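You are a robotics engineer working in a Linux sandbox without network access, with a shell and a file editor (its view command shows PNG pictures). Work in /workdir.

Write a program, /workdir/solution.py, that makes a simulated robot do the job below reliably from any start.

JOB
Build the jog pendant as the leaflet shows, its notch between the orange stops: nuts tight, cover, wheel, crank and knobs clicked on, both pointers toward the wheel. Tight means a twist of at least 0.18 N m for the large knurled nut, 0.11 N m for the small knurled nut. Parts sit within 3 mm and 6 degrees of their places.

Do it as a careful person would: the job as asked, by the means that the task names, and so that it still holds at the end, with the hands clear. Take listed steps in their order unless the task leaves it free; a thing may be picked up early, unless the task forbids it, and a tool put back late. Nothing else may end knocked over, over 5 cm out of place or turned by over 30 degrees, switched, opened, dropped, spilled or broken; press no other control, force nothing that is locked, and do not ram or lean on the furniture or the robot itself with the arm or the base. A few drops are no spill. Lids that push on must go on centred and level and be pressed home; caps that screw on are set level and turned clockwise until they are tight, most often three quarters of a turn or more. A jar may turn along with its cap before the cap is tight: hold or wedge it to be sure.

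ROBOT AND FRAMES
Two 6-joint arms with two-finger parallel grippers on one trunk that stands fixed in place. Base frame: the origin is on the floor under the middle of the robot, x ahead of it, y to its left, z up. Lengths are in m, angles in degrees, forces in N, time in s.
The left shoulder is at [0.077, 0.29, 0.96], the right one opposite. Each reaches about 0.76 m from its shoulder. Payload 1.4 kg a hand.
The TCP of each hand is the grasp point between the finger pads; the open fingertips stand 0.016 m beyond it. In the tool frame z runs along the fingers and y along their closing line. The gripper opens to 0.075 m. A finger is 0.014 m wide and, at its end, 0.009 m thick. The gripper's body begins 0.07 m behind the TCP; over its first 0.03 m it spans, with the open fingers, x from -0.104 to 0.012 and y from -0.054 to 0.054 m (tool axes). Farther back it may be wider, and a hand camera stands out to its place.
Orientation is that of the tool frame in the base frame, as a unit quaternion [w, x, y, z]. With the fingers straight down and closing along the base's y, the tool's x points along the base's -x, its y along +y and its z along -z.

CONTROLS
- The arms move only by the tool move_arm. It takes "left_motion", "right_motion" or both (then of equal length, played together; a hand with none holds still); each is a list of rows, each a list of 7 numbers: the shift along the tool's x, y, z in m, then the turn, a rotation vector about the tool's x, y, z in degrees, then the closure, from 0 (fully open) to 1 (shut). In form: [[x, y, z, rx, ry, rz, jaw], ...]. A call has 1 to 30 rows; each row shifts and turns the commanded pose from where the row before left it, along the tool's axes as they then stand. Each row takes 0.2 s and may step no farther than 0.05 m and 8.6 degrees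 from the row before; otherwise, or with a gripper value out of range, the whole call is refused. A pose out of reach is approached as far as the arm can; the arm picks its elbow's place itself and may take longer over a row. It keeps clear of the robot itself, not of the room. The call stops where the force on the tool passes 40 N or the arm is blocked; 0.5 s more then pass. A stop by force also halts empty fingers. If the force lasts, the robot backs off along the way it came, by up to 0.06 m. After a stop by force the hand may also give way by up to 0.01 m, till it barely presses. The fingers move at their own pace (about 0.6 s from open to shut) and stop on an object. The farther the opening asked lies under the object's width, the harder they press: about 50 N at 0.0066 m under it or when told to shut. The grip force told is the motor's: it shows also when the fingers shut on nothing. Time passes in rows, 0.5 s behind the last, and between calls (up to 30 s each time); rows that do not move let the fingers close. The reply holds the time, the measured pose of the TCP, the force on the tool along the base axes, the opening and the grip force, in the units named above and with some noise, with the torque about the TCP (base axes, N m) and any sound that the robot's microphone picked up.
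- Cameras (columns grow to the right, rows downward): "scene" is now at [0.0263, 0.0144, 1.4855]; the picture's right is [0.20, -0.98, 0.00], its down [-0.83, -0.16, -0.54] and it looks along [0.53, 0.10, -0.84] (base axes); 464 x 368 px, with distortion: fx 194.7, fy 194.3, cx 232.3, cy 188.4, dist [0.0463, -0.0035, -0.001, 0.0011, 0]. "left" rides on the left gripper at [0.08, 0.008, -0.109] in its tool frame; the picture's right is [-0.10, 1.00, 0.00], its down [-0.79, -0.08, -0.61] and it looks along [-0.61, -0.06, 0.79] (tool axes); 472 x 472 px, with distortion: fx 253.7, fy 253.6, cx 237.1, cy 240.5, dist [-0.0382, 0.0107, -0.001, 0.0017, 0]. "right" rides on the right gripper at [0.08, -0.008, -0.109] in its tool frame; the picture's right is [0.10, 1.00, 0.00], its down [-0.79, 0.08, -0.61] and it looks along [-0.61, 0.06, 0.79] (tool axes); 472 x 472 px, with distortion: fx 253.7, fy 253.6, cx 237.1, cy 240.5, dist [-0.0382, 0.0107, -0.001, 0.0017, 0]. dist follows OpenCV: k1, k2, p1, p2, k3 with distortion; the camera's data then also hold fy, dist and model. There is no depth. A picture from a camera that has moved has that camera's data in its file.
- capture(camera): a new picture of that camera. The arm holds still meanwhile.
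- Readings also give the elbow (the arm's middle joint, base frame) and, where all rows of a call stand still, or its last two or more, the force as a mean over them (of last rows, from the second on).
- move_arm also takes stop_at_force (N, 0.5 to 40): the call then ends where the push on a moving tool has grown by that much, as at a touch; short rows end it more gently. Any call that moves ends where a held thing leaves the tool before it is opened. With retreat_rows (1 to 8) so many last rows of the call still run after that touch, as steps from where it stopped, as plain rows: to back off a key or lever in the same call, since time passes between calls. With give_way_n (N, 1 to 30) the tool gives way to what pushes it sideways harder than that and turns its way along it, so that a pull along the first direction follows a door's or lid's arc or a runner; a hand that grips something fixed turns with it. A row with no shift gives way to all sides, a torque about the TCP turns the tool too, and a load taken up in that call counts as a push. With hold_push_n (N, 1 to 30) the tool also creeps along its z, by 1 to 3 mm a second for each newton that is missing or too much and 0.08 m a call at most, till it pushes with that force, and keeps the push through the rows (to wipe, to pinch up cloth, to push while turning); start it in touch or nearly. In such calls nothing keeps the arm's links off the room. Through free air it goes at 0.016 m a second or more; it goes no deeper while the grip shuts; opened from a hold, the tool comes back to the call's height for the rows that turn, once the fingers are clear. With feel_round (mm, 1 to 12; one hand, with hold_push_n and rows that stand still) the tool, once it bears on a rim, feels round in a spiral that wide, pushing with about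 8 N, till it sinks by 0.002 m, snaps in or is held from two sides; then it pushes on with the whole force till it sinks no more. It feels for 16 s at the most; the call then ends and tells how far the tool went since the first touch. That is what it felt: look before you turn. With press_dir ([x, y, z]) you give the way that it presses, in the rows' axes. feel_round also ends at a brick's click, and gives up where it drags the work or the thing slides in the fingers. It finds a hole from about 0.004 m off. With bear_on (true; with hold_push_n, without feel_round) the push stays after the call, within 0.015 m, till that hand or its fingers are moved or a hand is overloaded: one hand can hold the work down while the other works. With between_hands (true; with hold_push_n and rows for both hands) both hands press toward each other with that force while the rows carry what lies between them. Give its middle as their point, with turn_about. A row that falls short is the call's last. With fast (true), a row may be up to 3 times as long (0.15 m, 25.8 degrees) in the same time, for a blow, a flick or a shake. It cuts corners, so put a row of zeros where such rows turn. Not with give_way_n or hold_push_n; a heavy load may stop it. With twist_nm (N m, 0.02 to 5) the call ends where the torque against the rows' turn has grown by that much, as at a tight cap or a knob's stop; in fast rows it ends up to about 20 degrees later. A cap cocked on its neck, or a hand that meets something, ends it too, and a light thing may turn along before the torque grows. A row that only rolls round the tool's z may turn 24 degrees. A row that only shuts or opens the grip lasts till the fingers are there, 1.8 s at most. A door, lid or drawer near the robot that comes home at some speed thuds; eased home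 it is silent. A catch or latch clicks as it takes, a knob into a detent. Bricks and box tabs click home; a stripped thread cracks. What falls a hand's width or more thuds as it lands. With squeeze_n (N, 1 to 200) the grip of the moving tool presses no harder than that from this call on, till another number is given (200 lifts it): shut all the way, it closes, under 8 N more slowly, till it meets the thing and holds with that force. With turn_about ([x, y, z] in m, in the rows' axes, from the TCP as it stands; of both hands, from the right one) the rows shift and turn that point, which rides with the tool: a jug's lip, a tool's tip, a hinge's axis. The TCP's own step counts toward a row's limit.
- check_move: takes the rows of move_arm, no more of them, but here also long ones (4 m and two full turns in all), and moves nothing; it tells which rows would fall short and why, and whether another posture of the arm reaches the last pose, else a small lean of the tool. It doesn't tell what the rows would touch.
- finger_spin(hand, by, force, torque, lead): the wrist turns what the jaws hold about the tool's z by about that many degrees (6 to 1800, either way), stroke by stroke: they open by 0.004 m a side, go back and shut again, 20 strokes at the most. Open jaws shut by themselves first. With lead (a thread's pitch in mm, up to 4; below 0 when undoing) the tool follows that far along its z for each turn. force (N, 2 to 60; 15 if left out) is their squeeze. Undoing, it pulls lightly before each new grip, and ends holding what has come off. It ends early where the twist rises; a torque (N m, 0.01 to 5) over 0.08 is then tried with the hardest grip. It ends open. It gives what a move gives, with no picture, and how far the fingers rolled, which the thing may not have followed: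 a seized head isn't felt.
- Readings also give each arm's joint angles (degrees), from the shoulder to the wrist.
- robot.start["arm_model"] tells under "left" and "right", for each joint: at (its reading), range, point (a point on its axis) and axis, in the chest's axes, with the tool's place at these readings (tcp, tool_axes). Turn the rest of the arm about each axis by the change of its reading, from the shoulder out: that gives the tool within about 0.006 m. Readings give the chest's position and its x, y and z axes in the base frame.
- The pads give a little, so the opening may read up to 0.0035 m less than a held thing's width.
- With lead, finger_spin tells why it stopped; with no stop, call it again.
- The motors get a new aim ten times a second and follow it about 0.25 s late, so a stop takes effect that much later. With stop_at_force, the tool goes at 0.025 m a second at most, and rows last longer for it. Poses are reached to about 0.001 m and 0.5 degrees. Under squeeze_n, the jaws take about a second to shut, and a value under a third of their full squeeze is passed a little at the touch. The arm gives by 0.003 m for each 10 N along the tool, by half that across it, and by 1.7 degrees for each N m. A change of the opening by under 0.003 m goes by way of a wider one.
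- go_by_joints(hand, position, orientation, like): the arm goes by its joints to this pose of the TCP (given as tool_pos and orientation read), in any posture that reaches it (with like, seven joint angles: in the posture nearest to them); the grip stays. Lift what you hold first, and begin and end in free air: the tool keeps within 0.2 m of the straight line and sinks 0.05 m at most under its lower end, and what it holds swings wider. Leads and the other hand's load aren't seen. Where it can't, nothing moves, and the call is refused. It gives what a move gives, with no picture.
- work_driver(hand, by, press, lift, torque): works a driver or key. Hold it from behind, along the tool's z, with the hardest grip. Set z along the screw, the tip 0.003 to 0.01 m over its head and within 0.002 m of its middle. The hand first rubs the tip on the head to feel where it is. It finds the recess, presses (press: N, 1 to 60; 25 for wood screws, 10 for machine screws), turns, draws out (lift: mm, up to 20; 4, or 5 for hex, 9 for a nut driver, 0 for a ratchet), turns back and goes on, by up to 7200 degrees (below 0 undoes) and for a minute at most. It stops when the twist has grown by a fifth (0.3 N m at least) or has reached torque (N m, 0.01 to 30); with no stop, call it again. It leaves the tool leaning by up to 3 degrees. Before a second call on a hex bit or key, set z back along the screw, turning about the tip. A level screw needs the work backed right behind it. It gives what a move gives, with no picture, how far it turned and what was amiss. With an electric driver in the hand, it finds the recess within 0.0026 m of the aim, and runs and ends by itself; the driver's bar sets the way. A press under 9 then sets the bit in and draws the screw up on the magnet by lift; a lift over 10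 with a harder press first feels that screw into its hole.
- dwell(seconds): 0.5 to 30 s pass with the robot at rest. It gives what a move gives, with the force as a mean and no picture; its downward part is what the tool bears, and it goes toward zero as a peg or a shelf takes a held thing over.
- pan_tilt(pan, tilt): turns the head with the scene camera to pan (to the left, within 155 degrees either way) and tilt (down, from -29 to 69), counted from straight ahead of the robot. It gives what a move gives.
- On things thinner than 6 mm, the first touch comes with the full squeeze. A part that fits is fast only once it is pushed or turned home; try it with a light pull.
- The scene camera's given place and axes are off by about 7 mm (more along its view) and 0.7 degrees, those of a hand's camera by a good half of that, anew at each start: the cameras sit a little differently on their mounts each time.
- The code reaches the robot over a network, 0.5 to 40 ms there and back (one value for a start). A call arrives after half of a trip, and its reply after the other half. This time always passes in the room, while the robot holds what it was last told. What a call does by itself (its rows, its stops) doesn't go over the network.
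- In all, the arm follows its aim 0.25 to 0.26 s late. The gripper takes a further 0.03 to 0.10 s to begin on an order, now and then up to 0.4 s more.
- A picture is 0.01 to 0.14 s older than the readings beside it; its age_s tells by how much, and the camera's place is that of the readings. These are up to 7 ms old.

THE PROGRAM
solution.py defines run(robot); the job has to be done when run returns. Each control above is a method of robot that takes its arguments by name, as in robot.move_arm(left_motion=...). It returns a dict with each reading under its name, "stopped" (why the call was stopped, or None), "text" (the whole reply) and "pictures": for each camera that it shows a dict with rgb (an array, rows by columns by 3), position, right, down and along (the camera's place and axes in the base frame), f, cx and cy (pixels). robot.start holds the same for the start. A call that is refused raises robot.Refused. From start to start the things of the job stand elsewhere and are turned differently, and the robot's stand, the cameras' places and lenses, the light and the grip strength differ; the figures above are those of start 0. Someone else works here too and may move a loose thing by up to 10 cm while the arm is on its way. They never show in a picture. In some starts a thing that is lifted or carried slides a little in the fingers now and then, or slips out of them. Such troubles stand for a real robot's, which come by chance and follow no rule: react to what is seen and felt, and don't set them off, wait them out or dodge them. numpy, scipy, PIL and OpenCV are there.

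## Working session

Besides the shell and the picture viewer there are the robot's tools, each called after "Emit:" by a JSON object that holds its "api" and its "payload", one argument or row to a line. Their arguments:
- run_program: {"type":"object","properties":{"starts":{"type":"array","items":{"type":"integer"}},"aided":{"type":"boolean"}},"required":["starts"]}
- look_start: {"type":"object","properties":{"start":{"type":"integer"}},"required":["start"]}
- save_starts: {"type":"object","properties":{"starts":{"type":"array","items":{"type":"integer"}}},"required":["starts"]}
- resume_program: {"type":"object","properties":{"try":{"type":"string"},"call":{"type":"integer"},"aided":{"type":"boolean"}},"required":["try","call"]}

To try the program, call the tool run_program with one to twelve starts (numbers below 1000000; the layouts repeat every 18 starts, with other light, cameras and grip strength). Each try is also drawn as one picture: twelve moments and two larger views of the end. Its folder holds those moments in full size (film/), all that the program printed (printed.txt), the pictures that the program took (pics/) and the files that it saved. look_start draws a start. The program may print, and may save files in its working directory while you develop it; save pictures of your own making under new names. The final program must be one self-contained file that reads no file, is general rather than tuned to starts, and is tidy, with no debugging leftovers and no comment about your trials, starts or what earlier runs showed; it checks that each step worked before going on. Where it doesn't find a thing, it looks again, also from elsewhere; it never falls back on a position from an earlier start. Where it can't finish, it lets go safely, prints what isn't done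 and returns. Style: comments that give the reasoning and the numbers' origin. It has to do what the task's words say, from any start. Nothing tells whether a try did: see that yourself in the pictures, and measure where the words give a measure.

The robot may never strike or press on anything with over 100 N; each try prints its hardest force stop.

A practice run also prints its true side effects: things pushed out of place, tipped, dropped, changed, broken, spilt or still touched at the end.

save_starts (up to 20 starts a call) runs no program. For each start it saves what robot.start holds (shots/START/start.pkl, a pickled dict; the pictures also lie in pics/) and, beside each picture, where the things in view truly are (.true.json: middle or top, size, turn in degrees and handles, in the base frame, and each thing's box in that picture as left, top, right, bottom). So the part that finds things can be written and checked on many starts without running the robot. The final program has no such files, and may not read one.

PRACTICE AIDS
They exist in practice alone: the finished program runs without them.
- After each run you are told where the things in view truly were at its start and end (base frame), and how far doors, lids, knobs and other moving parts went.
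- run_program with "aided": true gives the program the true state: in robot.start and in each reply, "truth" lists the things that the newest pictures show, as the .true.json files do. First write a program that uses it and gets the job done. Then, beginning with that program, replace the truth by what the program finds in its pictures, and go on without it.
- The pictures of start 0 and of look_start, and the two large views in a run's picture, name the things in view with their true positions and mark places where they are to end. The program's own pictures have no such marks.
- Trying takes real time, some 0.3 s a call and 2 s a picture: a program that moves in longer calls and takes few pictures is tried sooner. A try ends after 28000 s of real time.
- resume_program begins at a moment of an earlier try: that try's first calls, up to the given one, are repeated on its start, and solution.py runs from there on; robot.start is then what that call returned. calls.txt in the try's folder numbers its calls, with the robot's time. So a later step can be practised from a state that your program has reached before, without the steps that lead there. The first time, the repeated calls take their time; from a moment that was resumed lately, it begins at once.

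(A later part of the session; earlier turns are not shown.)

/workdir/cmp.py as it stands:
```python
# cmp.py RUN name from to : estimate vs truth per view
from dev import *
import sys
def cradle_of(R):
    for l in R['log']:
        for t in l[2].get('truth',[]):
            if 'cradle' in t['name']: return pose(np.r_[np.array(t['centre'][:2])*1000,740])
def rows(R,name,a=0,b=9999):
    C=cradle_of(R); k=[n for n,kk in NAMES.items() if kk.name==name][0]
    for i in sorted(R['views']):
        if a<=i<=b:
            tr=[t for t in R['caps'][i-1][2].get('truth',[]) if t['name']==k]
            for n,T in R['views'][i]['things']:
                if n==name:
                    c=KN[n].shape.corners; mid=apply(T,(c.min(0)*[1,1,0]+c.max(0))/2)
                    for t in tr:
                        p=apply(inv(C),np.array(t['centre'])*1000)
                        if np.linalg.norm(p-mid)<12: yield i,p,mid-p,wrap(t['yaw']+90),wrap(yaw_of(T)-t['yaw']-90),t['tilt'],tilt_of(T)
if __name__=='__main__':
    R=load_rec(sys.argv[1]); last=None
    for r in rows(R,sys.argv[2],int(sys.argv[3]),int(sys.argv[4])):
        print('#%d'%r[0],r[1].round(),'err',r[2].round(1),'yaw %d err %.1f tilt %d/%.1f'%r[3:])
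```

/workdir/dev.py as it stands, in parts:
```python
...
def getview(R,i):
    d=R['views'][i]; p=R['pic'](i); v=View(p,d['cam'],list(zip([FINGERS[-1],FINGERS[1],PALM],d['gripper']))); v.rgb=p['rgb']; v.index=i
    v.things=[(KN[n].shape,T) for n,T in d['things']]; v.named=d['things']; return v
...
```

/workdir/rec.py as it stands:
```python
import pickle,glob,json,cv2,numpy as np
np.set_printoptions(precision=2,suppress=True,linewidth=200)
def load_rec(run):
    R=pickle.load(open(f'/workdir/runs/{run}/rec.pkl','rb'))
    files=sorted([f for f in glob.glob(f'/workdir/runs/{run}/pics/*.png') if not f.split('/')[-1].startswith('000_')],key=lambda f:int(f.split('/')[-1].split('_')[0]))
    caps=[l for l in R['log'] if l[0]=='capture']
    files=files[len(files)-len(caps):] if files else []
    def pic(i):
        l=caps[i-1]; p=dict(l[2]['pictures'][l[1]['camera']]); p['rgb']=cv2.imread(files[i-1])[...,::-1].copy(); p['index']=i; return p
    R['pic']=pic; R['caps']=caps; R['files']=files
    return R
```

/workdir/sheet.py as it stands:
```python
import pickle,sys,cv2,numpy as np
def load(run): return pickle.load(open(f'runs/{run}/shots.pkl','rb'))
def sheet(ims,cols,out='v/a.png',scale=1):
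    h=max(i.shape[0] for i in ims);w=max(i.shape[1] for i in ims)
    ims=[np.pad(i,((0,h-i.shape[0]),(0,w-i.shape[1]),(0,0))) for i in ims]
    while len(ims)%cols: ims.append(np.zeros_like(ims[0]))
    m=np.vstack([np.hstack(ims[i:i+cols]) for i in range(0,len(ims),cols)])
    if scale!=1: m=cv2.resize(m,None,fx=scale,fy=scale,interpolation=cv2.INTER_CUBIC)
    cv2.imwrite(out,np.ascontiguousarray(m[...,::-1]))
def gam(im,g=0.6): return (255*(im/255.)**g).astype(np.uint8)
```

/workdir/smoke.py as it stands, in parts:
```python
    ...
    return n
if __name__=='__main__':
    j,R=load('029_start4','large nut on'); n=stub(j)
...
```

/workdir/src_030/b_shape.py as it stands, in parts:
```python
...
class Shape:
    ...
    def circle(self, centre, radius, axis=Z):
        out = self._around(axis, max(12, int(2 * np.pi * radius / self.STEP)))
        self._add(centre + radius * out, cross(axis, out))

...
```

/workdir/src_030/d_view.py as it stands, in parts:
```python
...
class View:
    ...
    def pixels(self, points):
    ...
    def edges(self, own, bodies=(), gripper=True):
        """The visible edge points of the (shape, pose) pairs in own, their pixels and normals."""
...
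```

```bash
cd /workdir; cat > zp.py <<'E'
# zoomed raw crops round a point: crops(run, point, ids)
from dev import *
def crops(run,p,ids,half=36,size=300,items=None):
    R=load_rec(run); ims=[]
    for i in ids:
        v=getview(R,i); u=v.pixels(np.array([p],float))[0].astype(int); u=np.clip(u,half,471-half)
        im=cv2.resize(gam(v.rgb,0.7)[u[1]-half:u[1]+half,u[0]-half:u[0]+half],(size,size),interpolation=cv2.INTER_CUBIC); s=size/2/half
        for it in items or []:
            for q in v.edges([it])[1]: cv2.circle(im,tuple(np.round(((q-u+half+.5)*s-.5)*8).astype(int)),8,(255,0,255),-1,cv2.LINE_AA,3)
        ims.append(np.ascontiguousarray(im[::-1,::-1]))
    return ims
def save(rows):
    n=max(map(len,rows)); cv2.imwrite('v/a.png',np.vstack([np.hstack(r+[r[0]*0]*(n-len(r))) for r in rows])[...,::-1])
if __name__=='__main__':
    save([crops('031_start30',(30,-205,8),[44,46,47,48,49],24,260),crops('031_start30',(-28,228,17),[120,122,123,124,125],44,260),crops('031_start31',(-38,269,10),[151,153,154,155,156],40,260),crops('031_start31',(-38,-287,12),[68,70,71,72,73],26,260),crops('031_start31',(0,-188,4),[168,170,171,172,173],26,260)])
E
python3 zp.py
```

```text
(no output)
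```

View /workdir/v/a.png

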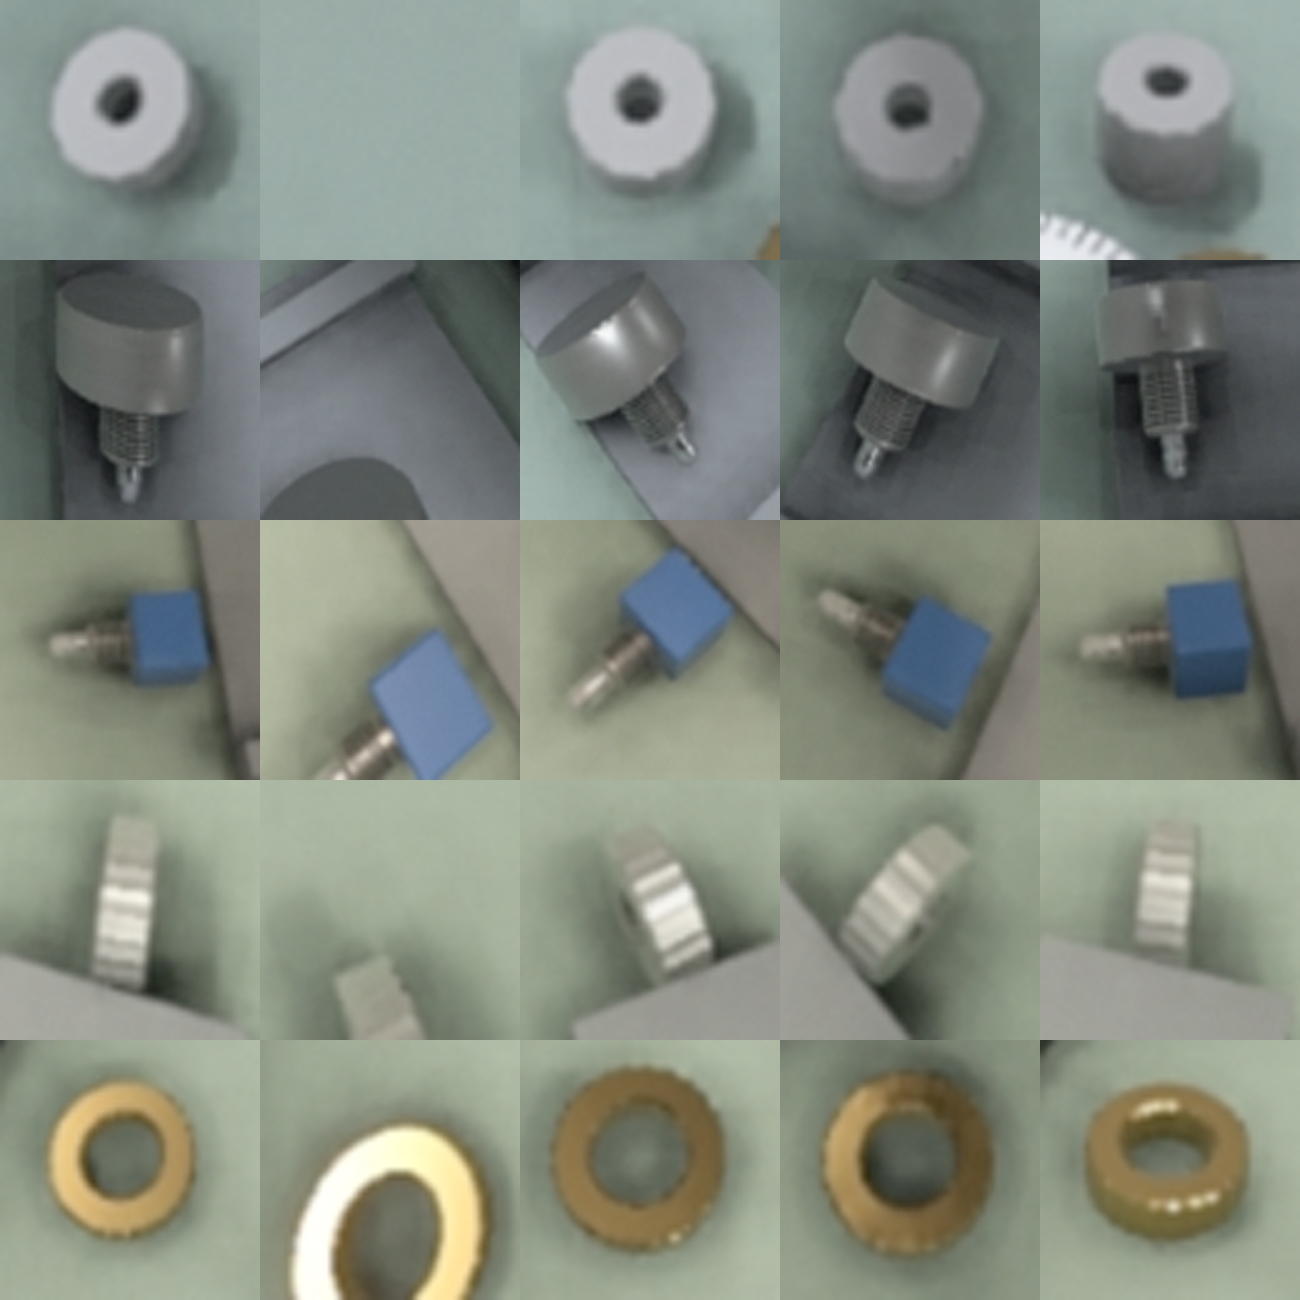

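```bash
cd /workdir; grep -hE "seated (small|large) nut" runs/02[89]*/log.txt runs/030*/log.txt | awk '{print $4, $6, $9, $15}' | tr '\n' ';' ; echo; grep -E "seated small nut|landed far nut" runs/030_start23/log.txt | cut -c1-170; grep -h "stroke" runs/030_start24/log.txt | cut -c1-150 | tail -24; sed -n 50,58p runs/031_start29/calls.txt | cut -c1-300
```

```text
small 0.52 0.5 49.0];small 0.65 0.2 45.7];small 0.63 0.1 45.6];small 0.66 0.4 48.9];small 0.67 0.6 46.1];large 0.50 -0.3 54.0];large 0.63 -0.5 50.8];large 0.61 -0.6 50.7];small 0.71 2.4 47.9];small 0.71 2.3 47.9];large 0.00 0.0 51.3];small 0.50 1.5 50.0];small 0.63 -0.1 45.5];small 0.63 0.4 45.9];small 0.66 0.0 48.5];small 0.62 0.1 45.6];large 0.61 -0.2 54.2];large 0.58 -0.5 50.8];large 0.60 -0.5 50.9];small 0.66 0.5 49.0];small 0.63 0.1 45.6];small 0.66 0.1 48.6];small 0.64 0.6 46.1];large 0.63 -0.2 54.1];small 0.62 0.9 49.4];small 0.66 0.1 45.7];small 0.64 0.1 48.6];small 0.65 0.2 45.7];large 0.63 -0.4 53.9];large 0.64 -0.4 50.9];small 0.63 -0.0 48.5];small 0.59 -0.0 45.5];small 0.69 0.0 48.5];small 0.58 0.2 45.7];large 0.58 -0.2 54.0];small 0.65 0.1 48.6];small 0.63 -0.1 45.5];small 0.61 0.7 49.3];small 0.67 0.0 45.6];large 0.59 -0.4 53.9];small 0.56 1.1 49.6];small 0.64 0.1 45.6];small 0.63 0.3 48.8];small 0.63 0.0 45.6];large 0.60 -0.2 54.1];large 0.60 -0.4 50.9];small 0.65 0.5 49.0];small 0.66 0.1 45.6];small 0.63 0.4 48.9];small 0.65 -0.1 45.4];large 0.58 -0.6 53.8];small 0.57 0.0 48.6];small 0.61 -2.9 45.6];large 0.57 -0.0 54.3];small 0.65 0.3 48.8];small 0.64 0.1 45.7];small 0.65 0.3 48.9];small 0.66 0.3 45.9];large 0.51 -0.1 54.2];small 0.49 1.2 49.7];small 0.59 0.1 45.6];small 0.58 0.7 49.2];small 0.60 0.7 46.1];large 0.60 -0.2 54.1];small 0.65 0.4 48.9];small 0.63 0.1 45.6];small 0.66 0.6 49.1];small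 0.66 0.3 45.8];large 0.62 -0.0 54.3];small 0.65 1.0 49.5];small 0.61 -0.0 45.5];small 0.56 0.1 48.6];small 0.64 0.6 46.1];large 0.56 -0.4 54.0];
 825 1205s seated small nut 0.57 [0.0 0.5 0.0 2.0 0.2 0.0] [-44.1 -0.2 48.6] [True, True] #291
1026 1548s landed far nut 1 [-2.4 0.4 -5.1 0.1 0.7 -0.3] 8.70 aim [-0.0 0.0] home 0.00 stand 5.07
1031 1556s landed far nut 2 [0.6 -0.4 2.7 0.3 0.3 0.0] 4.00 aim [0.1 -0.0] home 0.42 stand -2.20
1036 1564s landed far nut 3 [-0.2 -0.3 2.6 0.1 -0.0 -0.0] 2.70 aim [0.2 -0.2] home 0.84 stand -1.29
1043 1574s seated small nut 0.61 [0.5 -0.1 -2.9 0.2 -3.9 0.0] [-9.6 -0.2 45.6] [True, True] #356
 898 1376s stroke 15 80.00 twist 0.05 [-1.6 0.8 -1.6] 21.90 None d nut [-10 0 50] 11 0 d nut [-44 0 49] -87 0
 903 1386s stroke 15 80.00 twist 0.11 [-6.1 1.8 -0.3] 21.90 None d nut [-10 0 50] -59 0 d nut [-44 0 49] -87 0
 908 1398s stroke 15 80.00 twist 0.05 [1.6 -0.4 0.1] 22.20 None d nut [-10 0 50] -131 0 d nut [-44 0 49] -87 0
 913 1407s stroke 15 80.00 twist 0.08 [-0.6 -0.6 1.0] 22.20 None d nut [-10 0 49] 155 0 d nut [-44 0 49] -87 0
 918 1421s stroke 26.90 60.00 twist 0.11 [2.3 -1.6 0.2] 21.50 None d nut [-10 0 49] 96 0 d nut [-44 0 49] -87 0
 927 1439s stroke 26.90 43.67 twist -0.05 [0.5 -0.7 -0.9] 22.60 stopped in row 23 (left hand): the torque grew by the amount d nut [-10 0 49] 53 0 d n
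 934 1450s stroke 26.90 7.05 twist -0.09 [-1.7 0.8 -0.5] 22.40 stopped in row 6 (left hand): the torque grew by the amount  d nut [-10 0 49] 47 0 d nu
1033 1602s stroke 15 80.00 twist 0.07 [3.2 -1.4 1.4] 25.40 None d nut [46 0 58] -139 0 d nut [-10 0 49] 46 0 d nut [-44 0 49] -87 0
1038 1611s stroke 15 80.00 twist 0.06 [2.7 -0.3 0.7] 25.70 None d nut [46 0 58] 142 0 d nut [-10 0 49] 46 0 d nut [-44 0 49] -87 0
1043 1622s stroke 15 80.00 twist 0.12 [1.6 -0.8 -0.8] 25.80 None d nut [46 -1 57] 62 0 d nut [-10 0 49] 46 0 d nut [-44 0 49] -87 0
1048 1632s stroke 15 80.00 twist 0.04 [3.8 -1.8 -0.7] 25.00 None d nut [46 -1 57] -19 0 d nut [-10 0 49] 46 0 d nut [-44 0 49] -87 0
1053 1642s stroke 15 80.00 twist 0.11 [0.2 -0.7 1.7] 25.10 None d nut [46 -1 57] -96 0 d nut [-10 0 49] 46 0 d nut [-44 0 49] -87 0
1058 1652s stroke 15 80.00 twist 0.10 [1.4 -1.0 0.2] 25.00 None d nut [46 -1 57] -167 0 d nut [-10 -1 49] 46 0 d nut [-44 0 49] -87 0
1063 1661s stroke 15 80.00 twist 0.05 [-1.3 1.1 0.5] 24.90 None d nut [46 -1 57] 121 0 d nut [-10 -1 49] 46 0 d nut [-44 0 49] -87 0
1068 1671s stroke 15 80.00 twist 0.12 [-3.2 0.5 -0.7] 25.10 None d nut [46 -1 57] 50 1 d nut [-10 -1 50] 46 1 d nut [-44 -1 49] -87 1
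1073 1682s stroke 15 80.00 twist 0.08 [-1.6 1.9 1.7] 25.00 None d nut [46 -1 57] -22 1 d nut [-10 -1 50] 46 1 d nut [-44 0 50] -87 1
1078 1691s stroke 15 80.00 twist 0.03 [-1.5 0.4 1.5] 25.30 None d nut [46 -1 56] -94 1 d nut [-10 -1 49] 46 0 d nut [-44 0 49] -87 0
1083 1700s stroke 15 80.00 twist 0.10 [-1.5 0.5 1.5] 24.90 None d nut [46 -1 56] -166 1 d nut [-10 -1 49] 46 1 d nut [-44 0 49] -87 1
1088 1709s stroke 15 80.00 twist 0.03 [-2.5 1.4 -0.7] 25.00 None d nut [46 -1 56] 121 0 d nut [-10 0 49] 46 0 d nut [-44 0 49] -87 0
1093 1718s stroke 15 80.00 twist 0.09 [1.4 -0.7 1.8] 24.90 None d nut [47 -1 55] 49 0 d nut [-9 -1 49] 46 0 d nut [-43 0 49] -87 0
1098 1735s stroke 33.20 60.00 twist 0.07 [-0.9 0.2 -1.5] 24.60 None d nut [46 -1 55] -10 0 d nut [-10 0 49] 46 0 d nut [-44 0 49] -87 0
1105 1754s stroke 33.20 60.00 twist 0.14 [-0.8 0.9 1.5] 25.20 None d nut [46 -1 55] -69 1 d nut [-10 0 49] 46 1 d nut [-44 0 49] -87 1
1110 1763s stroke 33.20 11.82 twist -0.08 [-0.9 0.9 -0.2] 24.60 stopped in row 8 (left hand): the torque grew by the amount  d nut [46 0 55] -72 0 d n
1115 1772s stroke 33.20 13.52 twist 0.04 [-2.0 0.9 0.3] 24.40 stopped in row 8 (left hand): the torque grew by the amount  d nut [46 -1 55] -73 0 d nu
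50 72.2 s move_arm
51 72.2 s capture
52 73.9 s move_arm
```

```bash
cd /workdir; grep -n ">>" runs/031_start29/log.txt | cut -c1-600 | tail -5; grep -n "out of reach" runs/030_start22/log.txt | cut -c1-600; python3 - <<'E'
from dev import *
R=load_rec('031_start29')
for n,k,r in R['log'][48:56]:
    print(n, {a:(len(b) if isinstance(b,list) else b) for a,b in k.items()}, r.get('right_tool_pos'), r.get('right_joint angles'), r.get('right_elbow'))
print(R['log'][0][2]['arm_model']['right']['range'])
E
```

```text
38:  52   74s   >> move_arm right hand out of reach, approached as far as the arm can: row 3 (row 3: the arm would meet the other arm; short by 0.003 m and 0.0 degrees)
1894:1574 2414s   >> move_arm right hand out of reach, approached as far as the arm can: row 13 (row 13: the arm would meet the robot's body; short by 0.002 m and 3.0 degrees)
1895:1575 2415s TROUBLE the right arm was stopped: out of reach
move_arm {'right_motion': 10} [0.4376, 0.1046, 0.8616] [40.3, 52.9, 0.0, 58.8, 43.7, 56.9, -47.5] [0.2361, -0.1483, 1.1201]
capture {'camera': 'right'} None None None
move_arm {'right_motion': 16} [0.352, 0.1667, 0.8655] [61.4, 56.7, 0.0, 47.7, 55.2, 112.5, 50.4] [0.1751, -0.0892, 1.1048]
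capture {'camera': 'right'} None None None
move_arm {'right_motion': 5} [0.3399, 0.1687, 0.8551] [62.7, 55.2, 0.0, 53.3, 51.3, 112.9, 50.7] [0.1707, -0.0883, 1.1099]
[[-148.0, 173.0], [-88.0, 118.0], [0.0, 0.0], [2.0, 175.0], [-88.0, 88.0], [2.0, 178.0], [-118.0, 118.0]]
```

```bash
cd /workdir; cat q23.py; python3 q23.py 030_start22 030_start23 030_start24 030_start31 030_start32 030_start35 2>&1 | cut -c1-220; grep -B6 -A1 "sprung off" runs/030_start35/log.txt runs/030_start23/log.txt | grep -E "stroke|TROUB" | cut -c1-230
```

```text
# nut angle since it was put on, over the last strokes
from cmp import *
import re
for run in sys.argv[1:]:
    R=load_rec(run); C=cradle_of(R); print('==',run)
    tot={}; last={}; out={0:[],1:[],2:[]}; free={0:[],1:[],2:[]}
    for i,(n,k,r) in enumerate(R['log']):
        for t in r.get('truth',[]):
            p=np.array(t['centre'])*1000-C[:3,3]
            if 47<p[2]<60 and abs(p[1])<6 and 'nut' in t['name']:
                j=int(np.argmin(abs(p[0]-np.array([-44,-10,46]))))
                if j in tot: tot[j]+=wrap(last[j]-t['yaw'])
                last[j]=t['yaw']
        if n=='move_arm' and k.get('twist_nm'):
            m=np.array(k.get('left_motion',k.get('right_motion'))); s='left' if 'left_motion' in k else 'right'
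            x=np.array(r[s+'_tool_pos'])*1000-C[:3,3]; j=int(np.argmin(abs(x[0]-np.array([-44,-10,46]))))
            if j not in tot:
                if j not in last: continue
                y=[t['yaw'] for t in R['log'][i-1][2].get('truth',[])+R['log'][i-2][2].get('truth',[])+R['log'][i-3][2].get('truth',[]) if 'nut' in t['name'] and abs(t['centre'][0]*1000-C[0,3]-[-44,-10,46][j])<5 and t['centre'][2]>.787]
                tot[j]=wrap(y[-1]-last[j]) if y else 76
            if tot[j]>930: out[j].append('%d:%s%.2f%s'%(tot[j],'S' if r['stopped'] else '',r[s+'_wrist_torque'][2],'POP' if 'pop' in str(r.get('heard')) else '')); ask=k['twist_nm']; out[j][-1]=out[j][-1]; free[j].append(ask)
    for j in out:
        if out[j]: print(j,'ask %.2f'%free[j][-1],' '.join(out[j]))
== 030_start22
0 ask 0.17 932:0.06 991:0.03 1051:0.02 1074:S-0.02 1080:S0.04
1 ask 0.17 935:0.10 995:0.02 1055:0.08 1072:S-0.08 1081:S-0.02
2 ask 0.23 967:0.10 1027:0.06 1085:0.15 1090:S-0.01 1098:S-0.01
== 030_start23
0 ask 0.17 939:0.09 999:0.10 1058:0.11 1080:S0.02 1084:S0.07POP
1 ask 0.17 953:0.07 1026:0.08 1086:0.07 1147:0.06 1206:0.05 1266:0.04 1330:0.03 1390:0.01 1447:0.07 1519:0.05 1595:0.06 1662:0.09 1717:0.04 1763:0.06 1820:0.08 1808:S0.30
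2 ask 0.23 948:0.07 1009:0.10 1069:0.08 1094:S-0.02 1098:S0.03
== 030_start24
0 ask 0.17 976:0.08 1037:0.03 1073:0.22 1074:S-0.01 1075:S0.01 1078:S0.00
1 ask 0.17 971:0.08 1030:0.11 1073:S-0.05 1079:S-0.09
2 ask 0.23 969:0.09 1028:0.07 1087:0.14 1090:S-0.08 1091:S0.04
== 030_start31
0 ask 0.17 944:0.09 1003:0.07 1063:0.17 1073:S-0.11 1074:S-0.01
1 ask 0.17 962:0.06 1022:0.05 1071:S-0.06 1073:S-0.02
2 ask 0.23 933:0.13 993:0.05 1054:0.07 1093:S-0.01 1094:S0.01
== 030_start32
0 ask 0.17 1000:0.09 1060:0.12 1075:S0.00 1075:S0.00
1 ask 0.17 982:0.16 1042:0.09 1074:S-0.06 1080:S-0.10 1080:S-0.02
2 ask 0.23 981:0.11 1041:0.07 1091:S0.03 1092:S0.10
== 030_start35
0 ask 0.17 934:0.09 994:0.03 1053:0.14 1071:S0.00 1074:S0.00
1 ask 0.17 965:0.08 1025:0.02 1073:S0.01 1075:S-0.06
2 ask 0.23 950:0.08 1010:0.09 1069:0.11 1095:S-0.09 1096:S-0.03POP
runs/030_start35/log.txt-1206 1903s stroke 33.20 0.90 twist -0.03 [0.6 0.2 -0.5] 24.60 stopped in row 3 (left hand): the torque grew by the amount  d nut [47 0 55] -24 0 d nut [-9 0 49] 118 0 d nut [-43 0 49] 17 0
runs/030_start35/log.txt:1207 1904s TROUBLE a part has sprung off
runs/030_start23/log.txt- 927 1396s stroke 26.90 4.37 twist 0.07 [0.5 -0.8 0.2] 22.00 stopped in row 5 (left hand): the torque grew by the amount  d nut [-44 3 51] 156 1
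runs/030_start23/log.txt: 928 1398s TROUBLE a part has sprung off
runs/030_start23/log.txt-1222 1920s stroke 26.90 39.38 twist 0.30 [-0.2 -1.5 -0.4] 8.30 stopped in row 21 (left hand): the torque grew by the amount d nut [-44 1 49] 159 1 d nut [-9 -1 50] 23 180
runs/030_start23/log.txt:1223 1922s TROUBLE a part has sprung off
```

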